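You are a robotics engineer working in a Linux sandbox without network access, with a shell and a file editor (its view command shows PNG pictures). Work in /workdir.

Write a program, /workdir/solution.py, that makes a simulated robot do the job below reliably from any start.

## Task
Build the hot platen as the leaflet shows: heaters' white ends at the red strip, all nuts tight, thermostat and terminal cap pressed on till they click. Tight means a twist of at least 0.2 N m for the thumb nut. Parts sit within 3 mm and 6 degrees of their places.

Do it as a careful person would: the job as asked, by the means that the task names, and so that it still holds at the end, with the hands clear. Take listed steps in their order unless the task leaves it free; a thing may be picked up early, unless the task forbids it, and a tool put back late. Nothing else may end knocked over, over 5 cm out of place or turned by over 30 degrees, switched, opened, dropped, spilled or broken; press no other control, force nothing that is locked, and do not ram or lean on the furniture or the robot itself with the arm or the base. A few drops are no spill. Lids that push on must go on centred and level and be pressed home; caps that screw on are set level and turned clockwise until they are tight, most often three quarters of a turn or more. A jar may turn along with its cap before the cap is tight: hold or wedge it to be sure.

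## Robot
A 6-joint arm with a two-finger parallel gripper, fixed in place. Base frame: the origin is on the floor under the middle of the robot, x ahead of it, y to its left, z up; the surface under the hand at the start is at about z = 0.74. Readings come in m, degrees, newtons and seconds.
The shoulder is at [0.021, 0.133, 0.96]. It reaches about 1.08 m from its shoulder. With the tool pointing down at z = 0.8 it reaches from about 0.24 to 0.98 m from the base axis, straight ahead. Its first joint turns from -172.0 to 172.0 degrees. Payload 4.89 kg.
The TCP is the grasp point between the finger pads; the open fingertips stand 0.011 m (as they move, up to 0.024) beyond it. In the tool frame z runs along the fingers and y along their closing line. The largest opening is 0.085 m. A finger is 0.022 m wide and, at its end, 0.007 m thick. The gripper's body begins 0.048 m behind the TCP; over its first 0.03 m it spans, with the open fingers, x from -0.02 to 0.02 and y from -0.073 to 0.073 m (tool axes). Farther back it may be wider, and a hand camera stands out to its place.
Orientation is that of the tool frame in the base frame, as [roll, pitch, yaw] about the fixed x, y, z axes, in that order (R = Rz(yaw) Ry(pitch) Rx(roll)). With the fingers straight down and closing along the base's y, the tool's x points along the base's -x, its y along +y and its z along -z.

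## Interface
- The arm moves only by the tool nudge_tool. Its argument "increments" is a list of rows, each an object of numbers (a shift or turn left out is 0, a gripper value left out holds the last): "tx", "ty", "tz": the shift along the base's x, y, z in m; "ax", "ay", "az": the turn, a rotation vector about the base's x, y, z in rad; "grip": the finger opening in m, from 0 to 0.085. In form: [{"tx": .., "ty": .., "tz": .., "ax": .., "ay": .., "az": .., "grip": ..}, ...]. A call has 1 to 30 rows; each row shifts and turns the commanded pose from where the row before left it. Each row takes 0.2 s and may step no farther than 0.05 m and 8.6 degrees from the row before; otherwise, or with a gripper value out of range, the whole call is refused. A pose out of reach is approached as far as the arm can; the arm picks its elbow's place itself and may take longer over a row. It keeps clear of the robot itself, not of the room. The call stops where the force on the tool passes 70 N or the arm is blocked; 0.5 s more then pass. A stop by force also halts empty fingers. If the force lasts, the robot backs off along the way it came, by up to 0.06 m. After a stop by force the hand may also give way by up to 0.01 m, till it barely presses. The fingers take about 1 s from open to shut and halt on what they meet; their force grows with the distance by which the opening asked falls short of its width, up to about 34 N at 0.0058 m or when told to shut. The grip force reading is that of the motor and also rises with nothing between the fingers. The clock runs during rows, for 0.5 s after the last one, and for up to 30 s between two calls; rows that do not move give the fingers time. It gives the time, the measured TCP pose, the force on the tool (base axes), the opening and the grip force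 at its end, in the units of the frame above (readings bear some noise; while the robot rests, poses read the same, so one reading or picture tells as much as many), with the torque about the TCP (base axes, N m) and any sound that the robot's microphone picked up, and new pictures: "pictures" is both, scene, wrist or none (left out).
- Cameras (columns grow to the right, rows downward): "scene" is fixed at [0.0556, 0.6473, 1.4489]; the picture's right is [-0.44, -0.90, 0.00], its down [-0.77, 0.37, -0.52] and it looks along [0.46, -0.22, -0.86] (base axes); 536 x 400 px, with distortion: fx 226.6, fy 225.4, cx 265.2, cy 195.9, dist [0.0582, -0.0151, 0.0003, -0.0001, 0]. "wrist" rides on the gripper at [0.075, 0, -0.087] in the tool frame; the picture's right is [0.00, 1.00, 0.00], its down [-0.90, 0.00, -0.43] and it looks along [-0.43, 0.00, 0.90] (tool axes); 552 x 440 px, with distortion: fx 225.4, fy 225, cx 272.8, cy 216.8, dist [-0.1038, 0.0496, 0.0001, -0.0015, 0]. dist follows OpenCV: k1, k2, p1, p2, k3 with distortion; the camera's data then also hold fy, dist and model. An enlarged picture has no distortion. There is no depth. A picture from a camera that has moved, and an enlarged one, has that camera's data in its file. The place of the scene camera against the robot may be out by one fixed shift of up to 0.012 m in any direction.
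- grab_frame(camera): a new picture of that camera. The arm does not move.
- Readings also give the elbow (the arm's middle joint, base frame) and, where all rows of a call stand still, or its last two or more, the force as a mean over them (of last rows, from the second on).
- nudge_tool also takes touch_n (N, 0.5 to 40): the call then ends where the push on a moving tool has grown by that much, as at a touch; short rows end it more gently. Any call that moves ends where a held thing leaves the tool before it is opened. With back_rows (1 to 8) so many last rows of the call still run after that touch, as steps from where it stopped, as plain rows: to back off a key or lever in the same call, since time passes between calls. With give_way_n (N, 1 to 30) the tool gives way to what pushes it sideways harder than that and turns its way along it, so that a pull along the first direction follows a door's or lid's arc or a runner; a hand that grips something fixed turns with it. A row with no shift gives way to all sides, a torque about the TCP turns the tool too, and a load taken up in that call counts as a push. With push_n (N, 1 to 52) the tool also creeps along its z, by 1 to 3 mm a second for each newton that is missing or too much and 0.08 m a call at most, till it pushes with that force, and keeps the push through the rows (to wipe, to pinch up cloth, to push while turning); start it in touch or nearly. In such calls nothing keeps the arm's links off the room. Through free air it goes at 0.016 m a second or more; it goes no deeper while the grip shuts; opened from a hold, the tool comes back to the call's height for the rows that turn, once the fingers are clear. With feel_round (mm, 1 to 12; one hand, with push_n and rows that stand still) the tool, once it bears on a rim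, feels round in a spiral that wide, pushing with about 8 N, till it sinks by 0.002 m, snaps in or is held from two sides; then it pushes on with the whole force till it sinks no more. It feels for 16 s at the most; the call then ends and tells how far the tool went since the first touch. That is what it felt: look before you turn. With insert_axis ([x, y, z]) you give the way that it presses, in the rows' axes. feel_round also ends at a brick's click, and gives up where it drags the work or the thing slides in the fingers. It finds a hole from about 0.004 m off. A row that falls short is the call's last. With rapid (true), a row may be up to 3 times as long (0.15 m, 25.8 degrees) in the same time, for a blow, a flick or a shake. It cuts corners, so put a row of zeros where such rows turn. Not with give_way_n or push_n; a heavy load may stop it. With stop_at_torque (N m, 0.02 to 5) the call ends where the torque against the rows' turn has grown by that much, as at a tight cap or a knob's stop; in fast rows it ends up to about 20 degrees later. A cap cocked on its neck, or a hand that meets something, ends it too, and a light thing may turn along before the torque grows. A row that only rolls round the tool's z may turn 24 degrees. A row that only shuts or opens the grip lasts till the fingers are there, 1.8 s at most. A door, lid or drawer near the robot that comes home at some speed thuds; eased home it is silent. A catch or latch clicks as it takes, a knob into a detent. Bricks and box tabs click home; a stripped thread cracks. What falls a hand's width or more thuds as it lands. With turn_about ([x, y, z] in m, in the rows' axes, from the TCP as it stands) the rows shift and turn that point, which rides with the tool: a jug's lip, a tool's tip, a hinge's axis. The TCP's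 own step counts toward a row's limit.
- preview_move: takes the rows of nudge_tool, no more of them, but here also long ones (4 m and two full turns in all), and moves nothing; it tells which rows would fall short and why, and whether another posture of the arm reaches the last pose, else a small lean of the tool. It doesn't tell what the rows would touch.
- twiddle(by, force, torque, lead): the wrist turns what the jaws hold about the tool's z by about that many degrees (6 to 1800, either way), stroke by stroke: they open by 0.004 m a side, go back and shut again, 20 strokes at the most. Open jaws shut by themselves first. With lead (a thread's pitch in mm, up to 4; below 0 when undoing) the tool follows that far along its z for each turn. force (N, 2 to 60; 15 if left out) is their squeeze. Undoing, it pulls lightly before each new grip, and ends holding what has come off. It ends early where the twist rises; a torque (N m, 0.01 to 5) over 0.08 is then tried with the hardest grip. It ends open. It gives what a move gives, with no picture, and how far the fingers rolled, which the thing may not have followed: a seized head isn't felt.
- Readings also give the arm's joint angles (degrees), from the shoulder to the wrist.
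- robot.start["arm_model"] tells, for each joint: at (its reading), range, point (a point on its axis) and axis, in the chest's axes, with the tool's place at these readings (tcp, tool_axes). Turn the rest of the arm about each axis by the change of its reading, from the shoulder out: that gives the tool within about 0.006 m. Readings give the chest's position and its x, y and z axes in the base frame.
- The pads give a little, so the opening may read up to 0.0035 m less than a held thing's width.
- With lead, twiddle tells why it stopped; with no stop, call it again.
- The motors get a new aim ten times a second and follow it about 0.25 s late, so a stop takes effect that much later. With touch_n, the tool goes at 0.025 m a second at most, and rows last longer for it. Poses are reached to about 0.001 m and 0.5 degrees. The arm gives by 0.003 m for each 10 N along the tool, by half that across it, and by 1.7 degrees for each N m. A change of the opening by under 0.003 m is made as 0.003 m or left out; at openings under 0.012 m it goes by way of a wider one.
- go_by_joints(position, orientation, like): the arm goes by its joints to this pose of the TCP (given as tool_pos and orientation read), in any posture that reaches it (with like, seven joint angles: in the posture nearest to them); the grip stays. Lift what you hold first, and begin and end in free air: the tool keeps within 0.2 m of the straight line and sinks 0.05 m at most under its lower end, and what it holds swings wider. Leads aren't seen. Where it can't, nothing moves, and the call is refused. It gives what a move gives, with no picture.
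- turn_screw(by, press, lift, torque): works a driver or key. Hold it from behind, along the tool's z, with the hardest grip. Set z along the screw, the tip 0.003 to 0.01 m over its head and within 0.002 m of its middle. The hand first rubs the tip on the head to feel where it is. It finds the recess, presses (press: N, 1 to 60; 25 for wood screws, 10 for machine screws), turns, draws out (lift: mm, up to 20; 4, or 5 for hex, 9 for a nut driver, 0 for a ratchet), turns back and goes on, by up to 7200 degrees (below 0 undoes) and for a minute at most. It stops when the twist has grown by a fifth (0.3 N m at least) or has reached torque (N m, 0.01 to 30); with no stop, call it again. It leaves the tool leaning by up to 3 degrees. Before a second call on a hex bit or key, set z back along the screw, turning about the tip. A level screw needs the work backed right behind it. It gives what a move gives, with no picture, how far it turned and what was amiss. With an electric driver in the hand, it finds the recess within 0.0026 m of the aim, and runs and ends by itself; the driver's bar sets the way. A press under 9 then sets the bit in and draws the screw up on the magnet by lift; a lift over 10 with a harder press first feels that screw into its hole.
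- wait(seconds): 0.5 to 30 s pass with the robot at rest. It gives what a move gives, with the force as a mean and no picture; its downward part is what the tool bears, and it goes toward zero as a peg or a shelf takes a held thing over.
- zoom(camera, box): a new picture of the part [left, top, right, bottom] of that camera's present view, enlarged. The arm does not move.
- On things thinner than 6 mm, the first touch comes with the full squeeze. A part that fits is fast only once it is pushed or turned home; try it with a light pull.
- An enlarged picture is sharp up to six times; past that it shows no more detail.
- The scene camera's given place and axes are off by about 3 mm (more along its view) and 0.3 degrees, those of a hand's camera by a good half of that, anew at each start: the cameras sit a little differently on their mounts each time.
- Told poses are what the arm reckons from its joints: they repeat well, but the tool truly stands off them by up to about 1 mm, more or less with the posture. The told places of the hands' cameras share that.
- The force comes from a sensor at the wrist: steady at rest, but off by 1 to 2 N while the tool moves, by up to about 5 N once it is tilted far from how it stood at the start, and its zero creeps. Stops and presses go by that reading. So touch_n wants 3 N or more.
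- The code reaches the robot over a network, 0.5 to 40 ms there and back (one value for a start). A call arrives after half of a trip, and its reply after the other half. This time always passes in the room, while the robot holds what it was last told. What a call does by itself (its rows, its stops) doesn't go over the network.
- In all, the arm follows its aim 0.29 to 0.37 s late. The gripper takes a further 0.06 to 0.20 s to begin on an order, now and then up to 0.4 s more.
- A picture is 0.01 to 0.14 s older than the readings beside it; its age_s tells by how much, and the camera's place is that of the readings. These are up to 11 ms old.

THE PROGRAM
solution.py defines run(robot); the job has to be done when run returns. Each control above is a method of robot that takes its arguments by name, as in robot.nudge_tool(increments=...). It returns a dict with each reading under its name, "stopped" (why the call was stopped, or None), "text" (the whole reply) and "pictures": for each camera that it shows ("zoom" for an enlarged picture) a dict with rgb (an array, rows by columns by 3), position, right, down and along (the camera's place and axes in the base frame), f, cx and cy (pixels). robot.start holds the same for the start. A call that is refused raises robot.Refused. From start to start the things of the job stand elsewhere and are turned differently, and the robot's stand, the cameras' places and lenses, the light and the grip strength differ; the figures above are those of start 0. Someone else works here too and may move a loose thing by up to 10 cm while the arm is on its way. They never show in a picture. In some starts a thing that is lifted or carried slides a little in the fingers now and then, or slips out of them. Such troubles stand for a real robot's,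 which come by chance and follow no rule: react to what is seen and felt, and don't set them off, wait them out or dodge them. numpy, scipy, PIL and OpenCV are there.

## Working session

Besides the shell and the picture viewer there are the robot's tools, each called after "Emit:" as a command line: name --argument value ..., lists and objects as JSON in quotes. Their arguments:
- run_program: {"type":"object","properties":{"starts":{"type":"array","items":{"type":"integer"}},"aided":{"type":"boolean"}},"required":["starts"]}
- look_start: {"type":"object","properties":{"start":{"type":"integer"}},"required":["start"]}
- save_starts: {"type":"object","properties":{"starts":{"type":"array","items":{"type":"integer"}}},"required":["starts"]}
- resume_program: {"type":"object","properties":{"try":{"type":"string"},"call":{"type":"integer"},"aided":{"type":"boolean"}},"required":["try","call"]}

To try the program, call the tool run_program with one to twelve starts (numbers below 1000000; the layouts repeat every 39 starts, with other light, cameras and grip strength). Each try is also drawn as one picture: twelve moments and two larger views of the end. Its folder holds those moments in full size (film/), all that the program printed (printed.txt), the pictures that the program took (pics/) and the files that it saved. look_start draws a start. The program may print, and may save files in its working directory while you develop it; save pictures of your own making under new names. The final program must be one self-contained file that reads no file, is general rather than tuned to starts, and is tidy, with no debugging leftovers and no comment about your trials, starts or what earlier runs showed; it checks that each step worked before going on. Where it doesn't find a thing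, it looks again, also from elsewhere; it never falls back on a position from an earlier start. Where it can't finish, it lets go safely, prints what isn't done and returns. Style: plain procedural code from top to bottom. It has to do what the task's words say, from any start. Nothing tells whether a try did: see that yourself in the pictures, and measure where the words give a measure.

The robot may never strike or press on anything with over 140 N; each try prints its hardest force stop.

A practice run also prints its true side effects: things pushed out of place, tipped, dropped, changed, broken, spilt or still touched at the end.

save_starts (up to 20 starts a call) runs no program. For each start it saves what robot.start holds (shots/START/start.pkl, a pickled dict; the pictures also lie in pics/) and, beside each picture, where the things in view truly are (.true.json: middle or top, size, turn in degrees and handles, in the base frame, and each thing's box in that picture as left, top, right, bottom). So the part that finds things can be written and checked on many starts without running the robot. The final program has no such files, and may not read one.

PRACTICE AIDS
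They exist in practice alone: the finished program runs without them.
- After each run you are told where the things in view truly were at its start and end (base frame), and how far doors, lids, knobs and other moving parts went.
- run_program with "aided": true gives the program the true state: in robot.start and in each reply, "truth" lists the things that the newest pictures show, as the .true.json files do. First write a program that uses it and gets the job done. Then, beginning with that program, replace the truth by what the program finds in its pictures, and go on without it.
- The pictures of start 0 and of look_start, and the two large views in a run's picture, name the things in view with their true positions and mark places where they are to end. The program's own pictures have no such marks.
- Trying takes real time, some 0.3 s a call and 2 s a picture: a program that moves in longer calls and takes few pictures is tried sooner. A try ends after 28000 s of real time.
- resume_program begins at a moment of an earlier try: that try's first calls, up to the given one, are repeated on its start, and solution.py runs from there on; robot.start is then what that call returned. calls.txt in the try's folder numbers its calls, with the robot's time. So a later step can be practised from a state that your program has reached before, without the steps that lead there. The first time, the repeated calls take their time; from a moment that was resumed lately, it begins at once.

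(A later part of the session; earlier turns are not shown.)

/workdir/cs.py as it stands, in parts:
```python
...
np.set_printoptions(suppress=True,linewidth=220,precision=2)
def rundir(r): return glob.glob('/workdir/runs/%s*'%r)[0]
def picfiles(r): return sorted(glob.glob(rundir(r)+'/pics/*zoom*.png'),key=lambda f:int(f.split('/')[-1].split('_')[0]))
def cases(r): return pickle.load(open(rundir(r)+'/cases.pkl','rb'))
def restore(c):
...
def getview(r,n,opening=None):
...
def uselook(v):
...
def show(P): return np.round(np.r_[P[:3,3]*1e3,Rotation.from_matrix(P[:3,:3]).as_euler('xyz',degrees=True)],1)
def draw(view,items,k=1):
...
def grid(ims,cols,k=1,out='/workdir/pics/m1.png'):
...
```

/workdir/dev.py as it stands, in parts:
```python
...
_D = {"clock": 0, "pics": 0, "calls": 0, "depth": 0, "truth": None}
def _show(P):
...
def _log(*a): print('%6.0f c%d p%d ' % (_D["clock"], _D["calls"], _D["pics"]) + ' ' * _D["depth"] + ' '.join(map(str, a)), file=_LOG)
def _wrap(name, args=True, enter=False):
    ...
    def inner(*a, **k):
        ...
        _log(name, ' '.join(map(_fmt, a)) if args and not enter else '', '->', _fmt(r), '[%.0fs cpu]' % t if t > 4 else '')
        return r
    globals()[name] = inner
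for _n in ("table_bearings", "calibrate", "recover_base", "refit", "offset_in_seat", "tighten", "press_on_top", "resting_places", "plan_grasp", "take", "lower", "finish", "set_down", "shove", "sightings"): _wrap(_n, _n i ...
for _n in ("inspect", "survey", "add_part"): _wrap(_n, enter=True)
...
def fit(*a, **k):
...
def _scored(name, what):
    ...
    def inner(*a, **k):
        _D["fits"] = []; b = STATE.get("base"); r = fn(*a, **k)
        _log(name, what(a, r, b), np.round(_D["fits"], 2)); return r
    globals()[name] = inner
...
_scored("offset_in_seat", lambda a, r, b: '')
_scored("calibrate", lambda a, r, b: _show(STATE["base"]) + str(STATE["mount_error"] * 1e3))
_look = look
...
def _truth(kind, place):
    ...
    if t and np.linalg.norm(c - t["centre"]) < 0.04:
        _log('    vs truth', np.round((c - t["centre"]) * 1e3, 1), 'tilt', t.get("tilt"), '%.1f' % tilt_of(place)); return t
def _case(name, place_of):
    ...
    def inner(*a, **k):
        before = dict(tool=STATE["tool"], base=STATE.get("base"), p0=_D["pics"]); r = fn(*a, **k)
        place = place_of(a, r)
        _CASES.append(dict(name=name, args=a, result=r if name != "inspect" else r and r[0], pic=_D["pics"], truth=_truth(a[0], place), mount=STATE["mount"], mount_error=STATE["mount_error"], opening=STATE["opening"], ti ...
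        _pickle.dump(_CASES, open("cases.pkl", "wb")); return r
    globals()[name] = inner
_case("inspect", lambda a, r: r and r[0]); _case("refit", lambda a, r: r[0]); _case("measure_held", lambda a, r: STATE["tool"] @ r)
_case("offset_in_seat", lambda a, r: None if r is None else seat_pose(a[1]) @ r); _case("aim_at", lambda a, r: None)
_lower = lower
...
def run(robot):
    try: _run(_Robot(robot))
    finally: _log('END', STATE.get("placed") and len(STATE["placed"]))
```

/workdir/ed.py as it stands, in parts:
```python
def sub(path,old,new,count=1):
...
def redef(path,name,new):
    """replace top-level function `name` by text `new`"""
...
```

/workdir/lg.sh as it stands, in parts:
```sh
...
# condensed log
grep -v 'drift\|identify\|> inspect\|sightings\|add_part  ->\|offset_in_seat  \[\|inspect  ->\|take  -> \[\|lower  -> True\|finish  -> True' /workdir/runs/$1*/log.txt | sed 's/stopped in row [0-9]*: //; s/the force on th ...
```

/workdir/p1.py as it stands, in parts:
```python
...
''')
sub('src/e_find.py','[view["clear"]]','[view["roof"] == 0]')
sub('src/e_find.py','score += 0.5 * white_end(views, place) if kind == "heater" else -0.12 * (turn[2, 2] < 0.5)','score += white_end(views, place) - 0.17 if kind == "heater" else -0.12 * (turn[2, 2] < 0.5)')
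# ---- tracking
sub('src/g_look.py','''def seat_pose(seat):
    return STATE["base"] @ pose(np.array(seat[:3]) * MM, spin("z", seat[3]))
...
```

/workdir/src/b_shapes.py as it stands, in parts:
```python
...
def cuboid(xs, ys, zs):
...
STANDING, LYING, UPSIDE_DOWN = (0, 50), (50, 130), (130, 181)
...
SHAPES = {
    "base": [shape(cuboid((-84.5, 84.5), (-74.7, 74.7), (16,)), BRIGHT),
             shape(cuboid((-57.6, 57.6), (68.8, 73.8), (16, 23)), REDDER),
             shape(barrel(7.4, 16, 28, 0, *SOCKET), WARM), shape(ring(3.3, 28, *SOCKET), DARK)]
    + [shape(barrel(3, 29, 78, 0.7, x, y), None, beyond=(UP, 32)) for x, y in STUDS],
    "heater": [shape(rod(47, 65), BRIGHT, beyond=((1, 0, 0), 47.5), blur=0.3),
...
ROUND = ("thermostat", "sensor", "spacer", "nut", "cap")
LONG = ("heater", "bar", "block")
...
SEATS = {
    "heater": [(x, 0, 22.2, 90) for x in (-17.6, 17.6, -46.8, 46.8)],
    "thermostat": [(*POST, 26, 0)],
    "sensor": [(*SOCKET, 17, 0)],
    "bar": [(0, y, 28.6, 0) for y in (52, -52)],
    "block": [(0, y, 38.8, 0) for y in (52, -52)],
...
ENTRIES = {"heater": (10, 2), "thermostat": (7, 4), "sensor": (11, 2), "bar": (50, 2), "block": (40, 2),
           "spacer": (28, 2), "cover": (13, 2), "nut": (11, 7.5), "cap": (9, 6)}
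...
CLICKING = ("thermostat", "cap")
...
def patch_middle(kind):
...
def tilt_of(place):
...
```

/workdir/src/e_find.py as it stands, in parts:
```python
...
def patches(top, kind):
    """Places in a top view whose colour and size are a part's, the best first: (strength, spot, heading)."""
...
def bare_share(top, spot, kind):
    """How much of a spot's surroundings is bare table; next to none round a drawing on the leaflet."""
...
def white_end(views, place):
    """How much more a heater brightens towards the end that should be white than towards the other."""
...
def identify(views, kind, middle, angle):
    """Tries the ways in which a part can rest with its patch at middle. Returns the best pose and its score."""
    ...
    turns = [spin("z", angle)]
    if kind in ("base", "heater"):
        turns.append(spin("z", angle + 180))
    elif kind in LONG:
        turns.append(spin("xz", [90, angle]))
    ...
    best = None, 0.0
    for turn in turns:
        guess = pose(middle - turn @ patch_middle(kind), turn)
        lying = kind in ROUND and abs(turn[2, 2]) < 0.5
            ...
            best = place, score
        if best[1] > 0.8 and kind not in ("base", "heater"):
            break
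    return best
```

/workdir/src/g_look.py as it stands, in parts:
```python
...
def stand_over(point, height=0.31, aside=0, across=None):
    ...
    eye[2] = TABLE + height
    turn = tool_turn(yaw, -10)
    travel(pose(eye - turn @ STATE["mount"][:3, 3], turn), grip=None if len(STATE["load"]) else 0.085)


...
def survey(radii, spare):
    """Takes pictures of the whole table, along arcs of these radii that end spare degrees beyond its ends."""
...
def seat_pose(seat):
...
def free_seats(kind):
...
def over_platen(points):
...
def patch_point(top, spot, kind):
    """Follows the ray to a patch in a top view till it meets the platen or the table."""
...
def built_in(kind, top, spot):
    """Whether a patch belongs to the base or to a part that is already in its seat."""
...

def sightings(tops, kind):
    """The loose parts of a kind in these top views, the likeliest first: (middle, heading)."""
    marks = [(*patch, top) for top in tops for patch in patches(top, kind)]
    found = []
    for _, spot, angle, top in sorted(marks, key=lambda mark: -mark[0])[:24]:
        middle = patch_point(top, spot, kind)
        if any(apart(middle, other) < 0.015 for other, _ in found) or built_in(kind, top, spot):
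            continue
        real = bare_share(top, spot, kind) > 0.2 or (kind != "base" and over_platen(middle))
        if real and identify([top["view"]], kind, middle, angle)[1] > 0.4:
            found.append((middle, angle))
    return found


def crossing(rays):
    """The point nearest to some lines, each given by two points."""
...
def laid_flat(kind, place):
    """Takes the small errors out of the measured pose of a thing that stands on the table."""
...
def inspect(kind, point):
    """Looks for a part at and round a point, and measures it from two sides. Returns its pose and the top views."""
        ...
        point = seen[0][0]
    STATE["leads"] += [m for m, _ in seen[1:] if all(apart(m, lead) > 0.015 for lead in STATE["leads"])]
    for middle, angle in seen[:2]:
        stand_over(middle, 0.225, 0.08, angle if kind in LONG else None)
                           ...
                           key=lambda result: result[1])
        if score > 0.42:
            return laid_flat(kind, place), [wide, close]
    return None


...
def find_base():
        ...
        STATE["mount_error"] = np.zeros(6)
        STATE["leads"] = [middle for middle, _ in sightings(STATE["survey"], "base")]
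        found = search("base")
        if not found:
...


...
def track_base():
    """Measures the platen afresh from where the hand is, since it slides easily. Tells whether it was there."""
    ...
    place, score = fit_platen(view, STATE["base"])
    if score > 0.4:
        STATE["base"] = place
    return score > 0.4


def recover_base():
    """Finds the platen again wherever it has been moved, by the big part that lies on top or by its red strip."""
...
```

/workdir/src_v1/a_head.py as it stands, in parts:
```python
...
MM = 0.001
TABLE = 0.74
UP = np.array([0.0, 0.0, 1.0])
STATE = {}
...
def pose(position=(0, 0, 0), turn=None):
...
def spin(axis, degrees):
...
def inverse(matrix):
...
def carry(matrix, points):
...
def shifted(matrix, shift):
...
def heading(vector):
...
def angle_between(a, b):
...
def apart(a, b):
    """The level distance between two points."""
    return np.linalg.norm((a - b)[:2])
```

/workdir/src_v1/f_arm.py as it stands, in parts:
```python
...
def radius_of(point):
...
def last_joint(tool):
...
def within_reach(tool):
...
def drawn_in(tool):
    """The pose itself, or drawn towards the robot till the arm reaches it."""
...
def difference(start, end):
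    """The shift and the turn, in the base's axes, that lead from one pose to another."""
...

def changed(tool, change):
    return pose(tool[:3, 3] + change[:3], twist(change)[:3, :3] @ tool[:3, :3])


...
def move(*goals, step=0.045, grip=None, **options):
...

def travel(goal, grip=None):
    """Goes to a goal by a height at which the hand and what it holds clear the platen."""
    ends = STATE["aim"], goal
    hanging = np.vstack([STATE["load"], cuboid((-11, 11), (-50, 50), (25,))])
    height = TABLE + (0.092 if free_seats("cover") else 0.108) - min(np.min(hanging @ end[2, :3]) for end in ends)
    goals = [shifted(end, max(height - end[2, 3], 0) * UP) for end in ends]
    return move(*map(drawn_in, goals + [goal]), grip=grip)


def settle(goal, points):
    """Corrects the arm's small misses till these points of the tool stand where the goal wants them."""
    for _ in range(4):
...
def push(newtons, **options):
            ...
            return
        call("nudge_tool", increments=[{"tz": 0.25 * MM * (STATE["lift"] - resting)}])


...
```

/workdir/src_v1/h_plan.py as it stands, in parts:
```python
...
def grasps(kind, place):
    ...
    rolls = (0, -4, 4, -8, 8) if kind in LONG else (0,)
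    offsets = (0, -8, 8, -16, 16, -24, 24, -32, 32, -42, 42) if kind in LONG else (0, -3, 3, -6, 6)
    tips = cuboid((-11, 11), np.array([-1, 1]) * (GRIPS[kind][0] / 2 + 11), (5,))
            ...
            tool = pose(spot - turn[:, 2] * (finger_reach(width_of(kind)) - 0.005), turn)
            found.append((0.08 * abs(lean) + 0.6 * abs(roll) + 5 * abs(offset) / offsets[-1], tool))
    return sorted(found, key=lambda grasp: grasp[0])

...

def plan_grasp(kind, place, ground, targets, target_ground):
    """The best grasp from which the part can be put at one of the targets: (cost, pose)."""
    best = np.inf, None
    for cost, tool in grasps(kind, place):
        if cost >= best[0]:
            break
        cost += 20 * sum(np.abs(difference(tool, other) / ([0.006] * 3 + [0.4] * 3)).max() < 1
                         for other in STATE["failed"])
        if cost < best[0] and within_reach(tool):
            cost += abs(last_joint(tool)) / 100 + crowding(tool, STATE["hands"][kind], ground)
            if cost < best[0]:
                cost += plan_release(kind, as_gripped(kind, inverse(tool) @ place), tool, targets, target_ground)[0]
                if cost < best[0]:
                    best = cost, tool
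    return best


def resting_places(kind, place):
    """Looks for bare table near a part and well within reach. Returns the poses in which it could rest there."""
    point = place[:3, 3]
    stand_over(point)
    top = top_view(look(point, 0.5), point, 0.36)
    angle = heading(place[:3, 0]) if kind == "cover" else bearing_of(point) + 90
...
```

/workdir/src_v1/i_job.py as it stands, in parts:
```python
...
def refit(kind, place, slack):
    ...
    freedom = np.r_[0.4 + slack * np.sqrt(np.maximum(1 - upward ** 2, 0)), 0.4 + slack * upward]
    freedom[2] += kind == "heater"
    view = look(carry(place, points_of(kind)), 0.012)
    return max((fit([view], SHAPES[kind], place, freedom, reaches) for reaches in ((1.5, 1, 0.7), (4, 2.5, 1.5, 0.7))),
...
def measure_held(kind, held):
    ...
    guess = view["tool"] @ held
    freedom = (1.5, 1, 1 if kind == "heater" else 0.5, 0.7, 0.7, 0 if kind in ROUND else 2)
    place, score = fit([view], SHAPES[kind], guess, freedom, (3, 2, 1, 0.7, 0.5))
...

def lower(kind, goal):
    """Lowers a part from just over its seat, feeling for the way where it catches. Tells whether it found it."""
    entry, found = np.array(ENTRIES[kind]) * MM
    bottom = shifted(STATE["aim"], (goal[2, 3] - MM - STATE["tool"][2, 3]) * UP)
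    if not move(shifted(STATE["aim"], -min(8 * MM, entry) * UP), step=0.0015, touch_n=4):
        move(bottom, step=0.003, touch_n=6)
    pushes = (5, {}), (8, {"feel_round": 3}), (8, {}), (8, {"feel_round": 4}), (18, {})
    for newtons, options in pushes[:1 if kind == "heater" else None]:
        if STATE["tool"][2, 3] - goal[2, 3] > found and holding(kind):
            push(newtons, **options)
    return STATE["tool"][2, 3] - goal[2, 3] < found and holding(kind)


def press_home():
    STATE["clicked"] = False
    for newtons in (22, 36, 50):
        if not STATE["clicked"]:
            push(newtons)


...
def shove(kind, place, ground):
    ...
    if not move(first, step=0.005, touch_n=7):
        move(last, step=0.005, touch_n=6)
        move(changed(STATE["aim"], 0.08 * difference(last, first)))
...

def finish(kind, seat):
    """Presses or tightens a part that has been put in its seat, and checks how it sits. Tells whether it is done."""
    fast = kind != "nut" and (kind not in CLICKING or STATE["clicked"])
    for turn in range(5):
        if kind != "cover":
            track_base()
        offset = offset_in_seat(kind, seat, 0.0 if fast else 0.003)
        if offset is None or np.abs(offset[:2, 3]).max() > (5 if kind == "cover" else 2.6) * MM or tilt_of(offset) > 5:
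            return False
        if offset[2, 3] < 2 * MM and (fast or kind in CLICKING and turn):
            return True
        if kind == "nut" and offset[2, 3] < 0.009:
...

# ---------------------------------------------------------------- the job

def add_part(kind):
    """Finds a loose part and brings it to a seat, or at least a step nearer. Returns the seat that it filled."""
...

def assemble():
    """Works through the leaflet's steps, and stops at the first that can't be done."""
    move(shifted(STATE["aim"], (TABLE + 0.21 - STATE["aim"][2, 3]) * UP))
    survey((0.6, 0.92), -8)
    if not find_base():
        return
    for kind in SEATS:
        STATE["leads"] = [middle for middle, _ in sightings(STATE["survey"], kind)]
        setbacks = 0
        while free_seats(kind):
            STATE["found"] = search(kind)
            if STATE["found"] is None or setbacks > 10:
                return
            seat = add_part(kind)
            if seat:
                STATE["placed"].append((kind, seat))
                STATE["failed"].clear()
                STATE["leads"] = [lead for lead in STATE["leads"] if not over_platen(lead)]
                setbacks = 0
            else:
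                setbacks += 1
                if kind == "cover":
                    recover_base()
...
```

```bash
cd /workdir && cat > p2.py <<'E'
from ed import *
sub('src/g_look.py','''    if score > 0.4:
        STATE["base"] = place
    return score > 0.4
''','''    if score > 0.45:
        STATE["base"] = place
    return score > 0.45
''',2)
redef('src/g_look.py','sightings','''
def sightings(tops, kind):
    """The loose parts of a kind in these top views, the likeliest first: (middle, heading)."""
    marks = [(*patch, top) for top in tops for patch in patches(top, kind)]
    found = []
    for _, spot, angle, top in sorted(marks, key=lambda mark: -mark[0])[:24]:
        middle = patch_point(top, spot, kind)
        if among(middle, STATE["rejected"] + [other for _, other, _ in found]) or built_in(kind, top, spot):
            continue
        if bare_share(top, spot, kind) > 0.2 or (kind != "base" and over_platen(middle)):
            score = identify([top["view"]], kind, middle, angle)[1]
            if score > 0.4:
                found.append((score, middle, angle))
    return [sighting[1:] for sighting in sorted(found, key=lambda sighting: -sighting[0])]
''')
sub('src/a_head.py','''    return np.linalg.norm((a - b)[:2])
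''','''    return np.linalg.norm((a - b)[:2])


def among(point, others):
    return any(apart(point, other) < 0.015 for other in others)
''')
sub('src/g_look.py','''    STATE["leads"] += [m for m, _ in seen[1:] if all(apart(m, lead) > 0.015 for lead in STATE["leads"])]
''','''    STATE["leads"] += [middle for middle, _ in seen[1:] if not among(middle, STATE["leads"])]
''')
sub('src/g_look.py','''        if score > 0.42:
            return laid_flat(kind, place), [wide, close]
''','''        if score > 0.52:
            return laid_flat(kind, place), [wide, close]
        STATE["rejected"].append(middle)
''')
redef('src/g_look.py','note_leads','') if 'def note_leads' in open('src/g_look.py').read() else None
redef('src/g_look.py','search','''
def list_leads(kind):
    """Starts afresh with the places where the last survey shows parts of a kind."""
    STATE["rejected"] = []
    STATE["leads"] = [middle for middle, _ in sightings(STATE["survey"], kind)]


def search(kind):
    """Finds a loose part: where it was last seen, else on the platen, else by looking over the table again."""
    for radii, spare in (((0.6, 0.92), -3), ((0.48, 0.75, 1.0), 10), (None, None)):
        if kind != "base":
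            STATE["leads"].append(STATE["base"][:3, 3])
        for _ in range(12):
            STATE["leads"] = [lead for lead in STATE["leads"] if over_platen(lead) or not among(lead, STATE["rejected"])]
            found = STATE["leads"] and inspect(kind, STATE["leads"].pop(0))
            if found:
                return found
        if radii:
            survey(radii, spare)
            list_leads(kind)
    return None
''')
sub('src/g_look.py','''            STATE["leads"] = [lead for lead in STATE["leads"] if over_platen(lead) or not among(lead, STATE["rejected"])]
''','')
sub('src/g_look.py','''        STATE["leads"] = [middle for middle, _ in sightings(STATE["survey"], "base")]
''','''        list_leads("base")
''')
# ---- arm
redef('src/f_arm.py','travel','''
def travel(goal, grip=None):
    """Goes to a goal by a height at which the hand and what it holds clear the platen, and warily down from there."""
    ends = STATE["aim"], goal
    hanging = np.vstack([STATE["load"], cuboid((-11, 11), (-50, 50), (25,))])
    height = TABLE + (0.092 if free_seats("cover") else 0.108) - min(np.min(hanging @ end[2, :3]) for end in ends)
    goals = [drawn_in(shifted(end, max(height - end[2, 3], 0) * UP)) for end in ends]
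    if goal[2, 3] > height - 0.008:
        return move(*goals, drawn_in(goal), grip=grip)
    return move(*goals, grip=grip) or move(drawn_in(goal), step=0.005, touch_n=12) or move(drawn_in(goal))
''')
sub('src/f_arm.py','0.25 * MM * (STATE','0.4 * MM * (STATE')
# ---- plan
sub('src/h_plan.py','(0, -8, 8, -16, 16, -24, 24, -32, 32, -42, 42)','(0, -8, 8, -16, 16, -24, 24, -32, 32, -42, 42, -52, 52)')
sub('src/h_plan.py','5 * abs(offset) / offsets[-1]','6 * abs(offset) / offsets[-1]')
redef('src/h_plan.py','plan_grasp','''
def plan_grasp(kind, place, ground, targets, target_ground):
    """The best way to bring a part to one of the targets: (cost, pose to grip at, target's number, pose to let go)."""
    best = np.inf, None, None, None
    for cost, tool in grasps(kind, place):
        if cost >= best[0]:
            break
        cost += 20 * sum(alike(tool, other, 0.006, 23) for other in STATE["failed"])
        if cost < best[0] and within_reach(tool):
            cost += abs(last_joint(tool)) / 100 + crowding(tool, STATE["hands"][kind], ground)
            if cost < best[0]:
                release = plan_release(kind, as_gripped(kind, inverse(tool) @ place), tool, targets, target_ground)
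                if cost + release[0] < best[0]:
                    best = cost + release[0], tool, *release[1:]
    return best


def aligned(kind, held, target, tool):
    """The tool pose that puts a held part at a target, with the part turned about as it is at the given one."""
    turn = heading((inverse(target) @ tool @ held)[:3, 0])
    return target @ pose(turn=spin("z", turn if kind in ROUND else 180 * round(turn / 180))) @ inverse(held)
''')
sub('src/f_arm.py','''def changed(tool, change):''','''def alike(a, b, distance, degrees):
    change = np.abs(difference(a, b))
    return change[:3].max() < distance and np.degrees(change[3:].max()) < degrees


def changed(tool, change):''')
sub('src/e_find.py','alike','matching',99)
# ---- job
sub('src/i_job.py','''    freedom[2] += kind == "heater"
''','')
sub('src/i_job.py','(1.5, 1, 1 if kind == "heater" else 0.5, 0.7','(1.5, 1, 0.5, 0.7')
redef('src/i_job.py','line_up','''
def line_up(kind, held, seat, goal):
    """Brings a held part just over its seat. Returns the part's pose in the hand and the tool's goal, or None."""
    over = (ENTRIES[kind][0] + 28) * MM * UP
    for _ in range(4):
        if goal is None or travel(shifted(goal, over)) or not holding(kind):
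            break
        held = measure_held(kind, held)
        if kind == "cover" or track_base():
            better = aligned(kind, held, aim_at(kind, seat), goal)
            if alike(goal, better, 0.008, 5):
                near = shifted(better, over - 0.024 * UP)
                move(near, step=0.012)
                settle(near, carry(held, cuboid((-72, 72) if kind in ("bar", "block", "cover") else (0,), (0,), (0,))))
                return held, better
        elif not recover_base():
            break
        goal = plan_release(kind, held, goal, [seat_pose(seat)], ground_round(STATE["base"][:3, 3]))[2]
    return held, None
''')
redef('src/i_job.py','lower','''
def lower(kind, goal):
    """Lowers a part from just over its seat, feeling for the way where it catches. Tells whether it found it."""
    def above():
        return STATE["tool"][2, 3] - goal[2, 3]

    entry, found = np.array(ENTRIES[kind]) * MM
    move(shifted(STATE["aim"], -min(8 * MM, entry) * UP), step=0.0015, touch_n=4)
    for newtons, radius in ((5, 1.5), (5, 3), (8, 1.5), (16, 0)):
        move(shifted(STATE["aim"], -(above() + MM) * UP), step=0.003, touch_n=5)
        caught = above()
        if caught > found and holding(kind):
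            push(newtons)
        if above() > max(found, caught - MM) and holding(kind) and radius and kind != "heater":
            push(8, feel_round=radius)
        if above() < found or not holding(kind) or kind == "heater":
            break
    return above() < found and holding(kind)
''')
redef('src/i_job.py','put','''
def put(kind, held, seat, goal):
    """Puts a held part in a seat and lets go. Returns None, or the part's pose in the hand if it is still there."""
    for _ in range(3):
        held, goal = line_up(kind, held, seat, goal)
        if goal is None:
            break
        if lower(kind, goal):
            if kind in CLICKING:
                press_home()
            let_go(kind)
            return None
        rise(0.02)
    return held
''')
sub('src/i_job.py','move(last, step=0.005, touch_n=6)','move(last, step=0.005, touch_n=8)')
sub('src/i_job.py','''def finish(kind, seat):
    """Presses or tightens a part that has been put in its seat, and checks how it sits. Tells whether it is done."""
''','''def make_fast(kind, seat):
    """Presses or tightens a part that has been put in its seat, and checks how it sits. Tells whether it is done."""
''')
sub('src/i_job.py','''# ---------------------------------------------------------------- the job
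''','''def finish(kind, seat):
    """Books a part as placed if it can be made fast in that seat."""
    STATE["placed"].append((kind, seat))
    done = make_fast(kind, seat)
    if not done:
        STATE["placed"].pop()
    return done


# ---------------------------------------------------------------- the job
''')
redef('src/i_job.py','add_part','''
def add_part(kind, place, tops):
    """Brings a loose part to a seat, or at least a step nearer. Tells whether it filled a seat."""
    seats = free_seats(kind)
    targets = [seat_pose(seat) for seat in seats]
    STATE["clicked"] = False
    for seat, target in zip(seats, targets):
        right_way = kind not in ("heater", "cover") or angle_between(place[:3, 0], target[:3, 0]) < 10
        if np.linalg.norm(place[:3, 3] - target[:3, 3]) < 0.009 and right_way and finish(kind, seat):
            return True
    STATE["leads"].insert(0, carry(place, patch_middle(kind)))
    ground = ground_round(tops[0]["middle"], clutter(tops, kind, place))
    if kind in LONG and tilt_of(place) > LYING[0]:
        return shove(kind, place, ground)

    plan, rests = plan_grasp(kind, place, ground, targets, ground_round(STATE["base"][:3, 3])), []
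    if plan[0] > 14:
        rests = resting_places(kind, place)
        detour = plan_grasp(kind, place, ground, rests, ground_round(rests[0][:3, 3]))
        plan, rests = (detour, rests) if detour[0] + 8 < plan[0] else (plan, [])
    cost, tool, number, goal = plan
    if kind in LONG and (cost > 50 or len(STATE["failed"]) > 2):
        STATE["failed"].clear()
        return shove(kind, place, ground)
    held = None if tool is None else take(kind, place, tool)
    if held is None:
        return False

    if holding(kind) and rests:
        place = rests[number]
        held = measure_held(kind, held)
        STATE["leads"][0] = carry(place, patch_middle(kind))
        return set_down(kind, aligned(kind, held, place, goal))
    if holding(kind):
        held = put(kind, held, seats[number], goal)
        if held is None:
            STATE["leads"][0] = targets[number][:3, 3]
            return finish(kind, seats[number])
    if STATE["opening"] > 3 * MM:
        STATE["failed"].append(tool)
        return set_down(kind, place @ inverse(held))
    STATE["leads"][0] = STATE["tool"][:3, 3] * [1, 1, 0] + TABLE * UP
    return let_go(kind)
''')
redef('src/i_job.py','assemble','''
def assemble():
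    """Works through the leaflet's steps, and stops at the first that can't be done."""
    move(shifted(STATE["aim"], (TABLE + 0.21 - STATE["aim"][2, 3]) * UP))
    survey((0.6, 0.92), -8)
    if not find_base():
        return
    for kind in SEATS:
        list_leads(kind)
        setbacks = 0
        while free_seats(kind):
            found = setbacks < 14 and search(kind)
            if not found:
                return
            if add_part(kind, *found):
                STATE["failed"].clear()
                STATE["leads"] = [lead for lead in STATE["leads"] if not over_platen(lead)]
                setbacks = 0
            else:
                setbacks += 1
                recover_base()
''')
sub('src/i_job.py','''    assemble()
    rise(''','''    try:
        assemble()
    except robot.Refused as refusal:
        print(f"The robot refused a call: {refusal}")
    if len(STATE["load"]):
        move(shifted(STATE["aim"], (TABLE - STATE["aim"][2, 3]) * UP), step=0.004, touch_n=5)
        set_grip(STATE["opening"] + 6 * MM)
    rise(''')
E
python p2.py && ./build.sh && cat > t5.py <<'E'
exec(open('cs.py').read())
import collections
E=collections.defaultdict(list)
for r in ('017_start0','017_start1','017_start2'):
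    for c in cases(r):
        if c['args'][0]!='heater' or not c['truth'] or c['name']=='aim_at': continue
        restore(c); n=c['name']; res=c['result']; v=getview(r,c['pic']); uselook(v); s=0
        if n=='inspect':
            P,s=identify([getview(r,c['pic']-1),v],'heater',res[:3,3]+[.002,-.002,.002],heading(res[:3,0])+2); last=P
        if n=='refit': P,s=refit('heater',last,3); now=P
        if n=='measure_held': P=v['tool']@measure_held('heater',shifted(c['args'][1],-c['tool'][2,:3]*(old[2,3]-now[2,3])))
        if n=='refit': old=res[0]
        if n=='offset_in_seat': STATE['base']=c['base_after']; P=seat_pose(c['args'][1])@offset_in_seat(*c['args'])
        d=(P[:3,3]-c['truth']['centre'])*1e3
        E[n].append([d@P[:3,0],d@P[:3,1],d[2],s])
for n,e in E.items():
    e=np.array(e); print(n,len(e),'mean',e.mean(0),'sd',e.std(0),'max',np.abs(e).max(0),'min score',e[:,3].min())
E
python t5.py
```

```text
1467 solution.py
inspect 25 mean [ 0.05 -0.68  0.    0.85] sd [0.51 0.96 0.86 0.17] max [0.97 2.36 1.96 1.09] min score 0.5482102667563508
refit 22 mean [ 0.08 -0.4  -0.15  0.73] sd [0.45 0.48 0.89 0.06] max [0.96 1.46 2.08 0.81] min score 0.5747110580388305
measure_held 18 mean [ 0.11 -0.11 -0.27  0.  ] sd [0.6  0.49 1.06 0.  ] max [1.12 0.96 2.09 0.  ] min score 0.0
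offset_in_seat 11 mean [-0.52  0.11  0.01  0.  ] sd [1.04 0.66 0.67 0.  ] max [1.88 1.58 1.39 0.  ] min score 0.0
```

```bash
cd /workdir && cat > t6.py <<'E'
exec(open('cs.py').read())
for r in ('017_start0','017_start1','017_start2'):
    W=[]
    for c in cases(r):
        if c['args'][0]!='heater' or c['name']=='aim_at' or c['result'] is None: continue
        restore(c); n=c['name']; res=c['result']; v=getview(r,c['pic']); uselook(v); s=0
        if n=='inspect':
            V=[getview(r,c['pic']-1),v]
            P,s=identify(V,'heater',res[:3,3]+[.002,-.002,.002],heading(res[:3,0])+2)
            if P is not None: W.append(('T' if c['truth'] else 'f',c['pic'],round(s,2),round(white_end(V,P),2)))
        if n=='offset_in_seat':
            STATE['base']=c['base_after']; S=seat_pose(c['args'][1]); o=offset_in_seat(*c['args'])
            print(r[-1],c['pic'],show(o),'truth',carry(inverse(S),c['truth']['centre'])*1e3)
    print(*[' '.join(map(str,w)) for w in W],sep=' | ')
E
python t6.py
```

```text
0 27 [-1.9  1.4  0.1  0.  -0.5 -0.1] truth [-0.7   1.32  0.32]
0 34 [-2.2 -0.8  0.3  0.  -0.4 -0.1] truth [-1.49 -0.89  0.32]
0 49 [-0.8 -0.1 -0.1  0.  -0.3 -0. ] truth [0.38 0.06 0.32]
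0 56 [ 0.3 -0.2  0.  -0.  -0.1  0.2] truth [ 1.49 -0.3   0.32]
T 22 0.92 0.3 | T 29 0.67 0.3 | T 36 0.66 0.3 | T 39 0.64 0.3 | T 44 0.87 0.3 | T 51 0.87 0.3
1 32 [-2.1  1.1  0.7  0.  -0.7 -0. ] truth [-1.13  0.7  -0.66]
1 42 [-0.5 -0.7 -0.1 -0.   0.1 -0.1] truth [-1.2  -0.58 -0.66]
1 70 [-0.1 -0.  -0.9  0.   0.6  0. ] truth [-1.95  0.65 -0.66]
1 90 [ 0.5  0.5  0.5  0.  -0.2 -0.2] truth [-0.06 -0.49 -0.66]
T 22 0.94 0.3 | T 27 1.04 0.3 | T 34 0.98 0.3 | T 37 0.67 0.3 | T 44 0.68 0.3 | T 47 0.66 0.3 | T 52 1.06 0.3 | T 57 1.06 0.3 | T 62 1.09 0.3 | T 65 0.98 0.3 | T 72 0.69 0.3 | T 77 1.04 0.3 | T 80 1.04 0.3 | T 85 1.07 0.3
2 27 [-0.3  1.6  0.1 -0.  -0.2  0. ] truth [0.7  1.92 0.67]
2 34 [ 0.6  0.3 -0.1  0.  -0.3 -0.2] truth [ 1.68 -1.25  0.67]
2 41 [-1.1  0.2  0.2 -0.  -0.2  0.2] truth [0.48 1.01 0.67]
T 22 0.97 0.3 | T 29 0.71 0.3 | T 36 0.69 0.3 | f 44 0.65 0.3 | f 47 0.66 0.3 | f 50 0.67 0.3 | f 53 0.64 0.3 | f 56 0.39 0.3 | f 64 0.42 0.15 | f 67 0.39 0.16 | f 70 0.38 0.16 | f 73 0.37 0.17 | T 80 0.79 0.3 | T 83 0.55 0.3
```

```bash
cd /workdir && cat > t7.py <<'E'
exec(open('cs.py').read())
ims=[]
r='017_start2'
for c in cases(r):
    if c['name']=='inspect' and c['pic'] in (29,44,83):
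        restore(c); res=c['result']; V=[getview(r,c['pic']-1),getview(r,c['pic'])]
        P,s=identify(V,'heater',res[:3,3]+[.002,-.002,.002],heading(res[:3,0])+2); print(show(P),s,show(res))
        ims+=[draw(v,[(SHAPES['heater'],P)],1.5) for v in V]
grid(ims[::2]+ims[1::2],3,.62)
E
python t7.py
```

```text
[415.8 680.3 757.5  -0.   -0.1  42.7] 0.7102469237130365 [415.8 680.3 757.7  -0.    0.1  42.7]
[ 426.8 1050.5  753.6    0.    -4.   -53.3] 0.6490249482125435 [ 425.7 1051.5  751.8    0.1   -2.5  -54.6]
[ 496.4  580.3  746.2    0.    -0.3 -132.7] 0.5482102667563508 [ 495.4  581.1  744.7    0.     0.2 -135.2]
```

View /workdir/pics/m1.png

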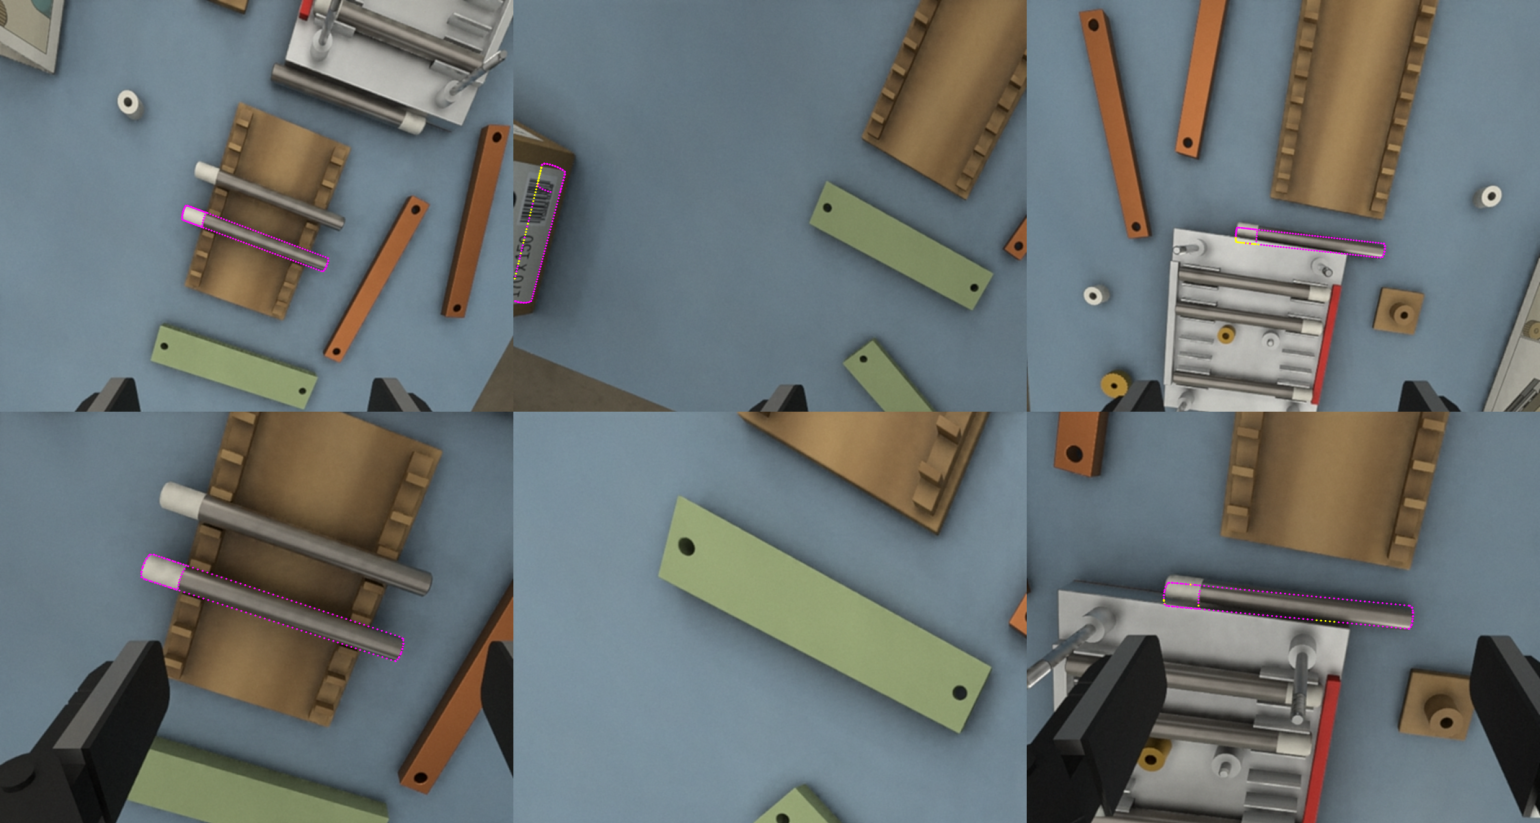

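```bash
cd /workdir && cat > p3.py <<'E'
from ed import *
sub('src/g_look.py','''    turn = tool_turn(yaw, -10)
    travel(pose(eye''','''    tip = np.clip(np.degrees(np.arctan2(radius_of(point) - radius_of(eye), height)) - 25, 0, 35)
    turn = spin("zyz", [-bearing, -tip, bearing]) @ tool_turn(yaw, -10)
    travel(pose(eye''')
sub('src/g_look.py','''        if score > 0.52:
''','''        if score > 0.52 and fit(views[1:], SHAPES[kind], place, np.zeros(6), (0.7,))[1] > 0.35:
''')
sub('src/e_find.py','''    if kind in ("base", "heater"):
        turns.append(spin("z", angle + 180))
''','''    if kind in ("base", "heater"):
        turns += [spin("z", angle + more) for more in (180, -2.5, 2.5, 177.5, 182.5)]
''')
sub('src/e_find.py','''    for turn in turns:
        guess = pose(middle - turn''','''    for number, turn in enumerate(turns):
        guess = pose(middle - turn''')
sub('src/e_find.py','''        if best[1] > 0.8 and kind not in ("base", "heater"):
''','''        if best[1] > 0.8 and (number or kind not in ("base", "heater")):
''')
# dev
sub('dev.py','''"plan_grasp", "take", "lower", "finish", "set_down", "shove", "sightings"): _wrap(_n, _n in ("sightings", "offset_in_seat"))''','''"plan_grasp", "take", "lower", "finish", "set_down", "shove", "sightings", "line_up"): _wrap(_n, _n in ("sightings", "offset_in_seat"))''')
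sub('dev.py','before = dict(tool=STATE["tool"],','before = dict(load=STATE["load"], shoulder=STATE["shoulder"], tool=STATE["tool"],')
sub('dev.py','''_case("offset_in_seat"''','''_case("track_base", lambda a, r: None); _case("recover_base", lambda a, r: None); _case("offset_in_seat"''')
sub('dev.py','truth=_truth(a[0], place)','truth=a and _truth(a[0], place)')
sub('dev.py','''        _pickle.dump(_CASES, open("cases.pkl", "wb")); return r''','''        return r''')
sub('dev.py','''    finally: _log(''','''    finally: _pickle.dump(_CASES, open("cases.pkl", "wb")); _log(''')
sub('dev.py','''_scored("calibrate"''','''_scored("recover_base", lambda a, r, b: _show(inverse(b) @ STATE["base"]))
_scored("calibrate"''')
sub('dev.py','''    _log(name, what(a, r, b), np.round(_D["fits"], 2)); return r''','''    _log(name, what(a, r, b), 'best %.2f of %d' % (max(_D["fits"] + [0]), len(_D["fits"]))); return r''')
E
python p3.py && cat > sm.py <<'E'
"""anomaly-only summary of runs: sm.py RUNPREFIX [width]"""
import sys,glob,re
W=int(sys.argv[2]) if len(sys.argv)>2 else 260
for d in sorted(glob.glob('/workdir/runs/%s*'%sys.argv[1]),key=lambda d:int(d.split('start')[-1])):
    try: L=open(d+'/log.txt').read().splitlines()
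    except OSError: print(d,'no log'); continue
    print('==',d.split('/')[-1],L[-1].strip(),'|',open(d+'/printed.txt').read().strip()[-200:])
    ev=[];kind='base';p0=0;t0=0;nones=0
    for l in L:
        m=re.match(r'\s*(\d+) c(\d+) p(\d+) +(.*)',l)
        if not m: continue
        t,c,p,s=int(m[1]),int(m[2]),int(m[3]),re.sub(' +',' ',m[4]); w=s.split()
        nums=lambda x:[float(v) for v in re.findall(r'-?\d+\.?\d*',x)]
        if s.startswith('> survey') and t>5: ev.append('SURVEY@p%d'%p)
        if s.startswith('> inspect'): kind=w[2]
        if s.startswith('inspect -> None'): ev.append('none@p%d'%p)
        if s.startswith('> add_part'): p0=p;t0=t
        if s.startswith('calibrate [') and float(w[-3])<.65: ev.append('calib %s'%w[-3])
        if s.startswith('plan_grasp'):
            v=s.split('(')[1].split(',')[0]
            if float(v)>14: ev.append('cost '+v)
        if s.startswith('take -> None'): ev.append('TAKEFAIL@p%d'%p)
        if s.startswith('refit') and nums(s.split('],')[1])[0]<.5: ev.append('refit %s@p%d'%(nums(s.split('],')[1])[0],p))
        if s.startswith('measure_held'):
            dd=nums(s.split(' d[')[1].split(']')[0])
            if max(map(abs,dd[:3]))>2.5 or max(map(abs,dd[3:5]))>3 or float(w[-3])<.55: ev.append('slid%s s%s@p%d'%(str([round(x) for x in dd]).replace(' ',''),w[-3],p))
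        if s.startswith(('track_base [','recover_base [')):
            dd=nums(s.split('[')[1].split(']')[0])
            if max(map(abs,dd))>3.5 or float(w[-3])<.52: ev.append('%s%s s%s@p%d'%(w[0][:5],str([round(dd[i]) for i in (0,1,5)]).replace(' ',''),w[-3],p))
        if s.startswith('vs truth'):
            dd=nums(s.split('[')[1].split(']')[0])
            if max(map(abs,dd))>2.6: ev.append('err%s@p%d'%(str([round(x) for x in dd]).replace(' ',''),p))
        if s.startswith('line_up') and s.rstrip().endswith('None)'): ev.append('NOLINE@p%d'%p)
        if s.startswith('lower -> False'): ev.append('LOWERFAIL@p%d'%p)
        if s.startswith('finish -> False'): ev.append('FINISHFAIL@p%d'%p)
        if s.startswith('tighten -> False'): ev.append('TIGHTFAIL')
        for k in ('set_down','shove','press_on_top'):
            if s.startswith(k): ev.append(k)
        if s.startswith('. '):
            if 'feel_round' in s: ev.append('feel')
            if re.search("'touch_n': (12|7|8)",s) and 'stopped' in s: ev.append('touch%s@c%d'%(re.search(r"'touch_n': (\d+)",s)[1],c))
            for k in ('thud','crack','left the','blocked','passed','short'):
                if k in s: ev.append('%s@c%d'%(k.upper(),c))
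        if s.startswith('add_part'):
            ok='True' in s
            if ev and (not ok or set(ev)!={'feel'}): print(('  %4ds p%d %s %s: '%(t0,p0,kind,'ok' if ok else 'NO')+' '.join(ev))[:W])
            ev=[]
    if ev: print(('  end: '+kind+' '+' '.join(ev))[:W])
E
./build.sh dev && python sm.py 017_start0 | head -30
```

```text
1564 solution.py
== 017_start0 1452 c579 p192 END 20 | The platen is built.Traceback (most recent call last):
  File "/workdir/sm.py", line 26, in <module>
    if max(map(abs,dd[:3]))>2.5 or max(map(abs,dd[3:5]))>3 or float(w[-3])<.55: ev.append('slid%s s%s@p%d'%(str([round(x) for x in dd]).replace(' ',''),w[-3],p))
                                                              ~~~~~^^^^^^^
ValueError: could not convert string to float: ']'
```

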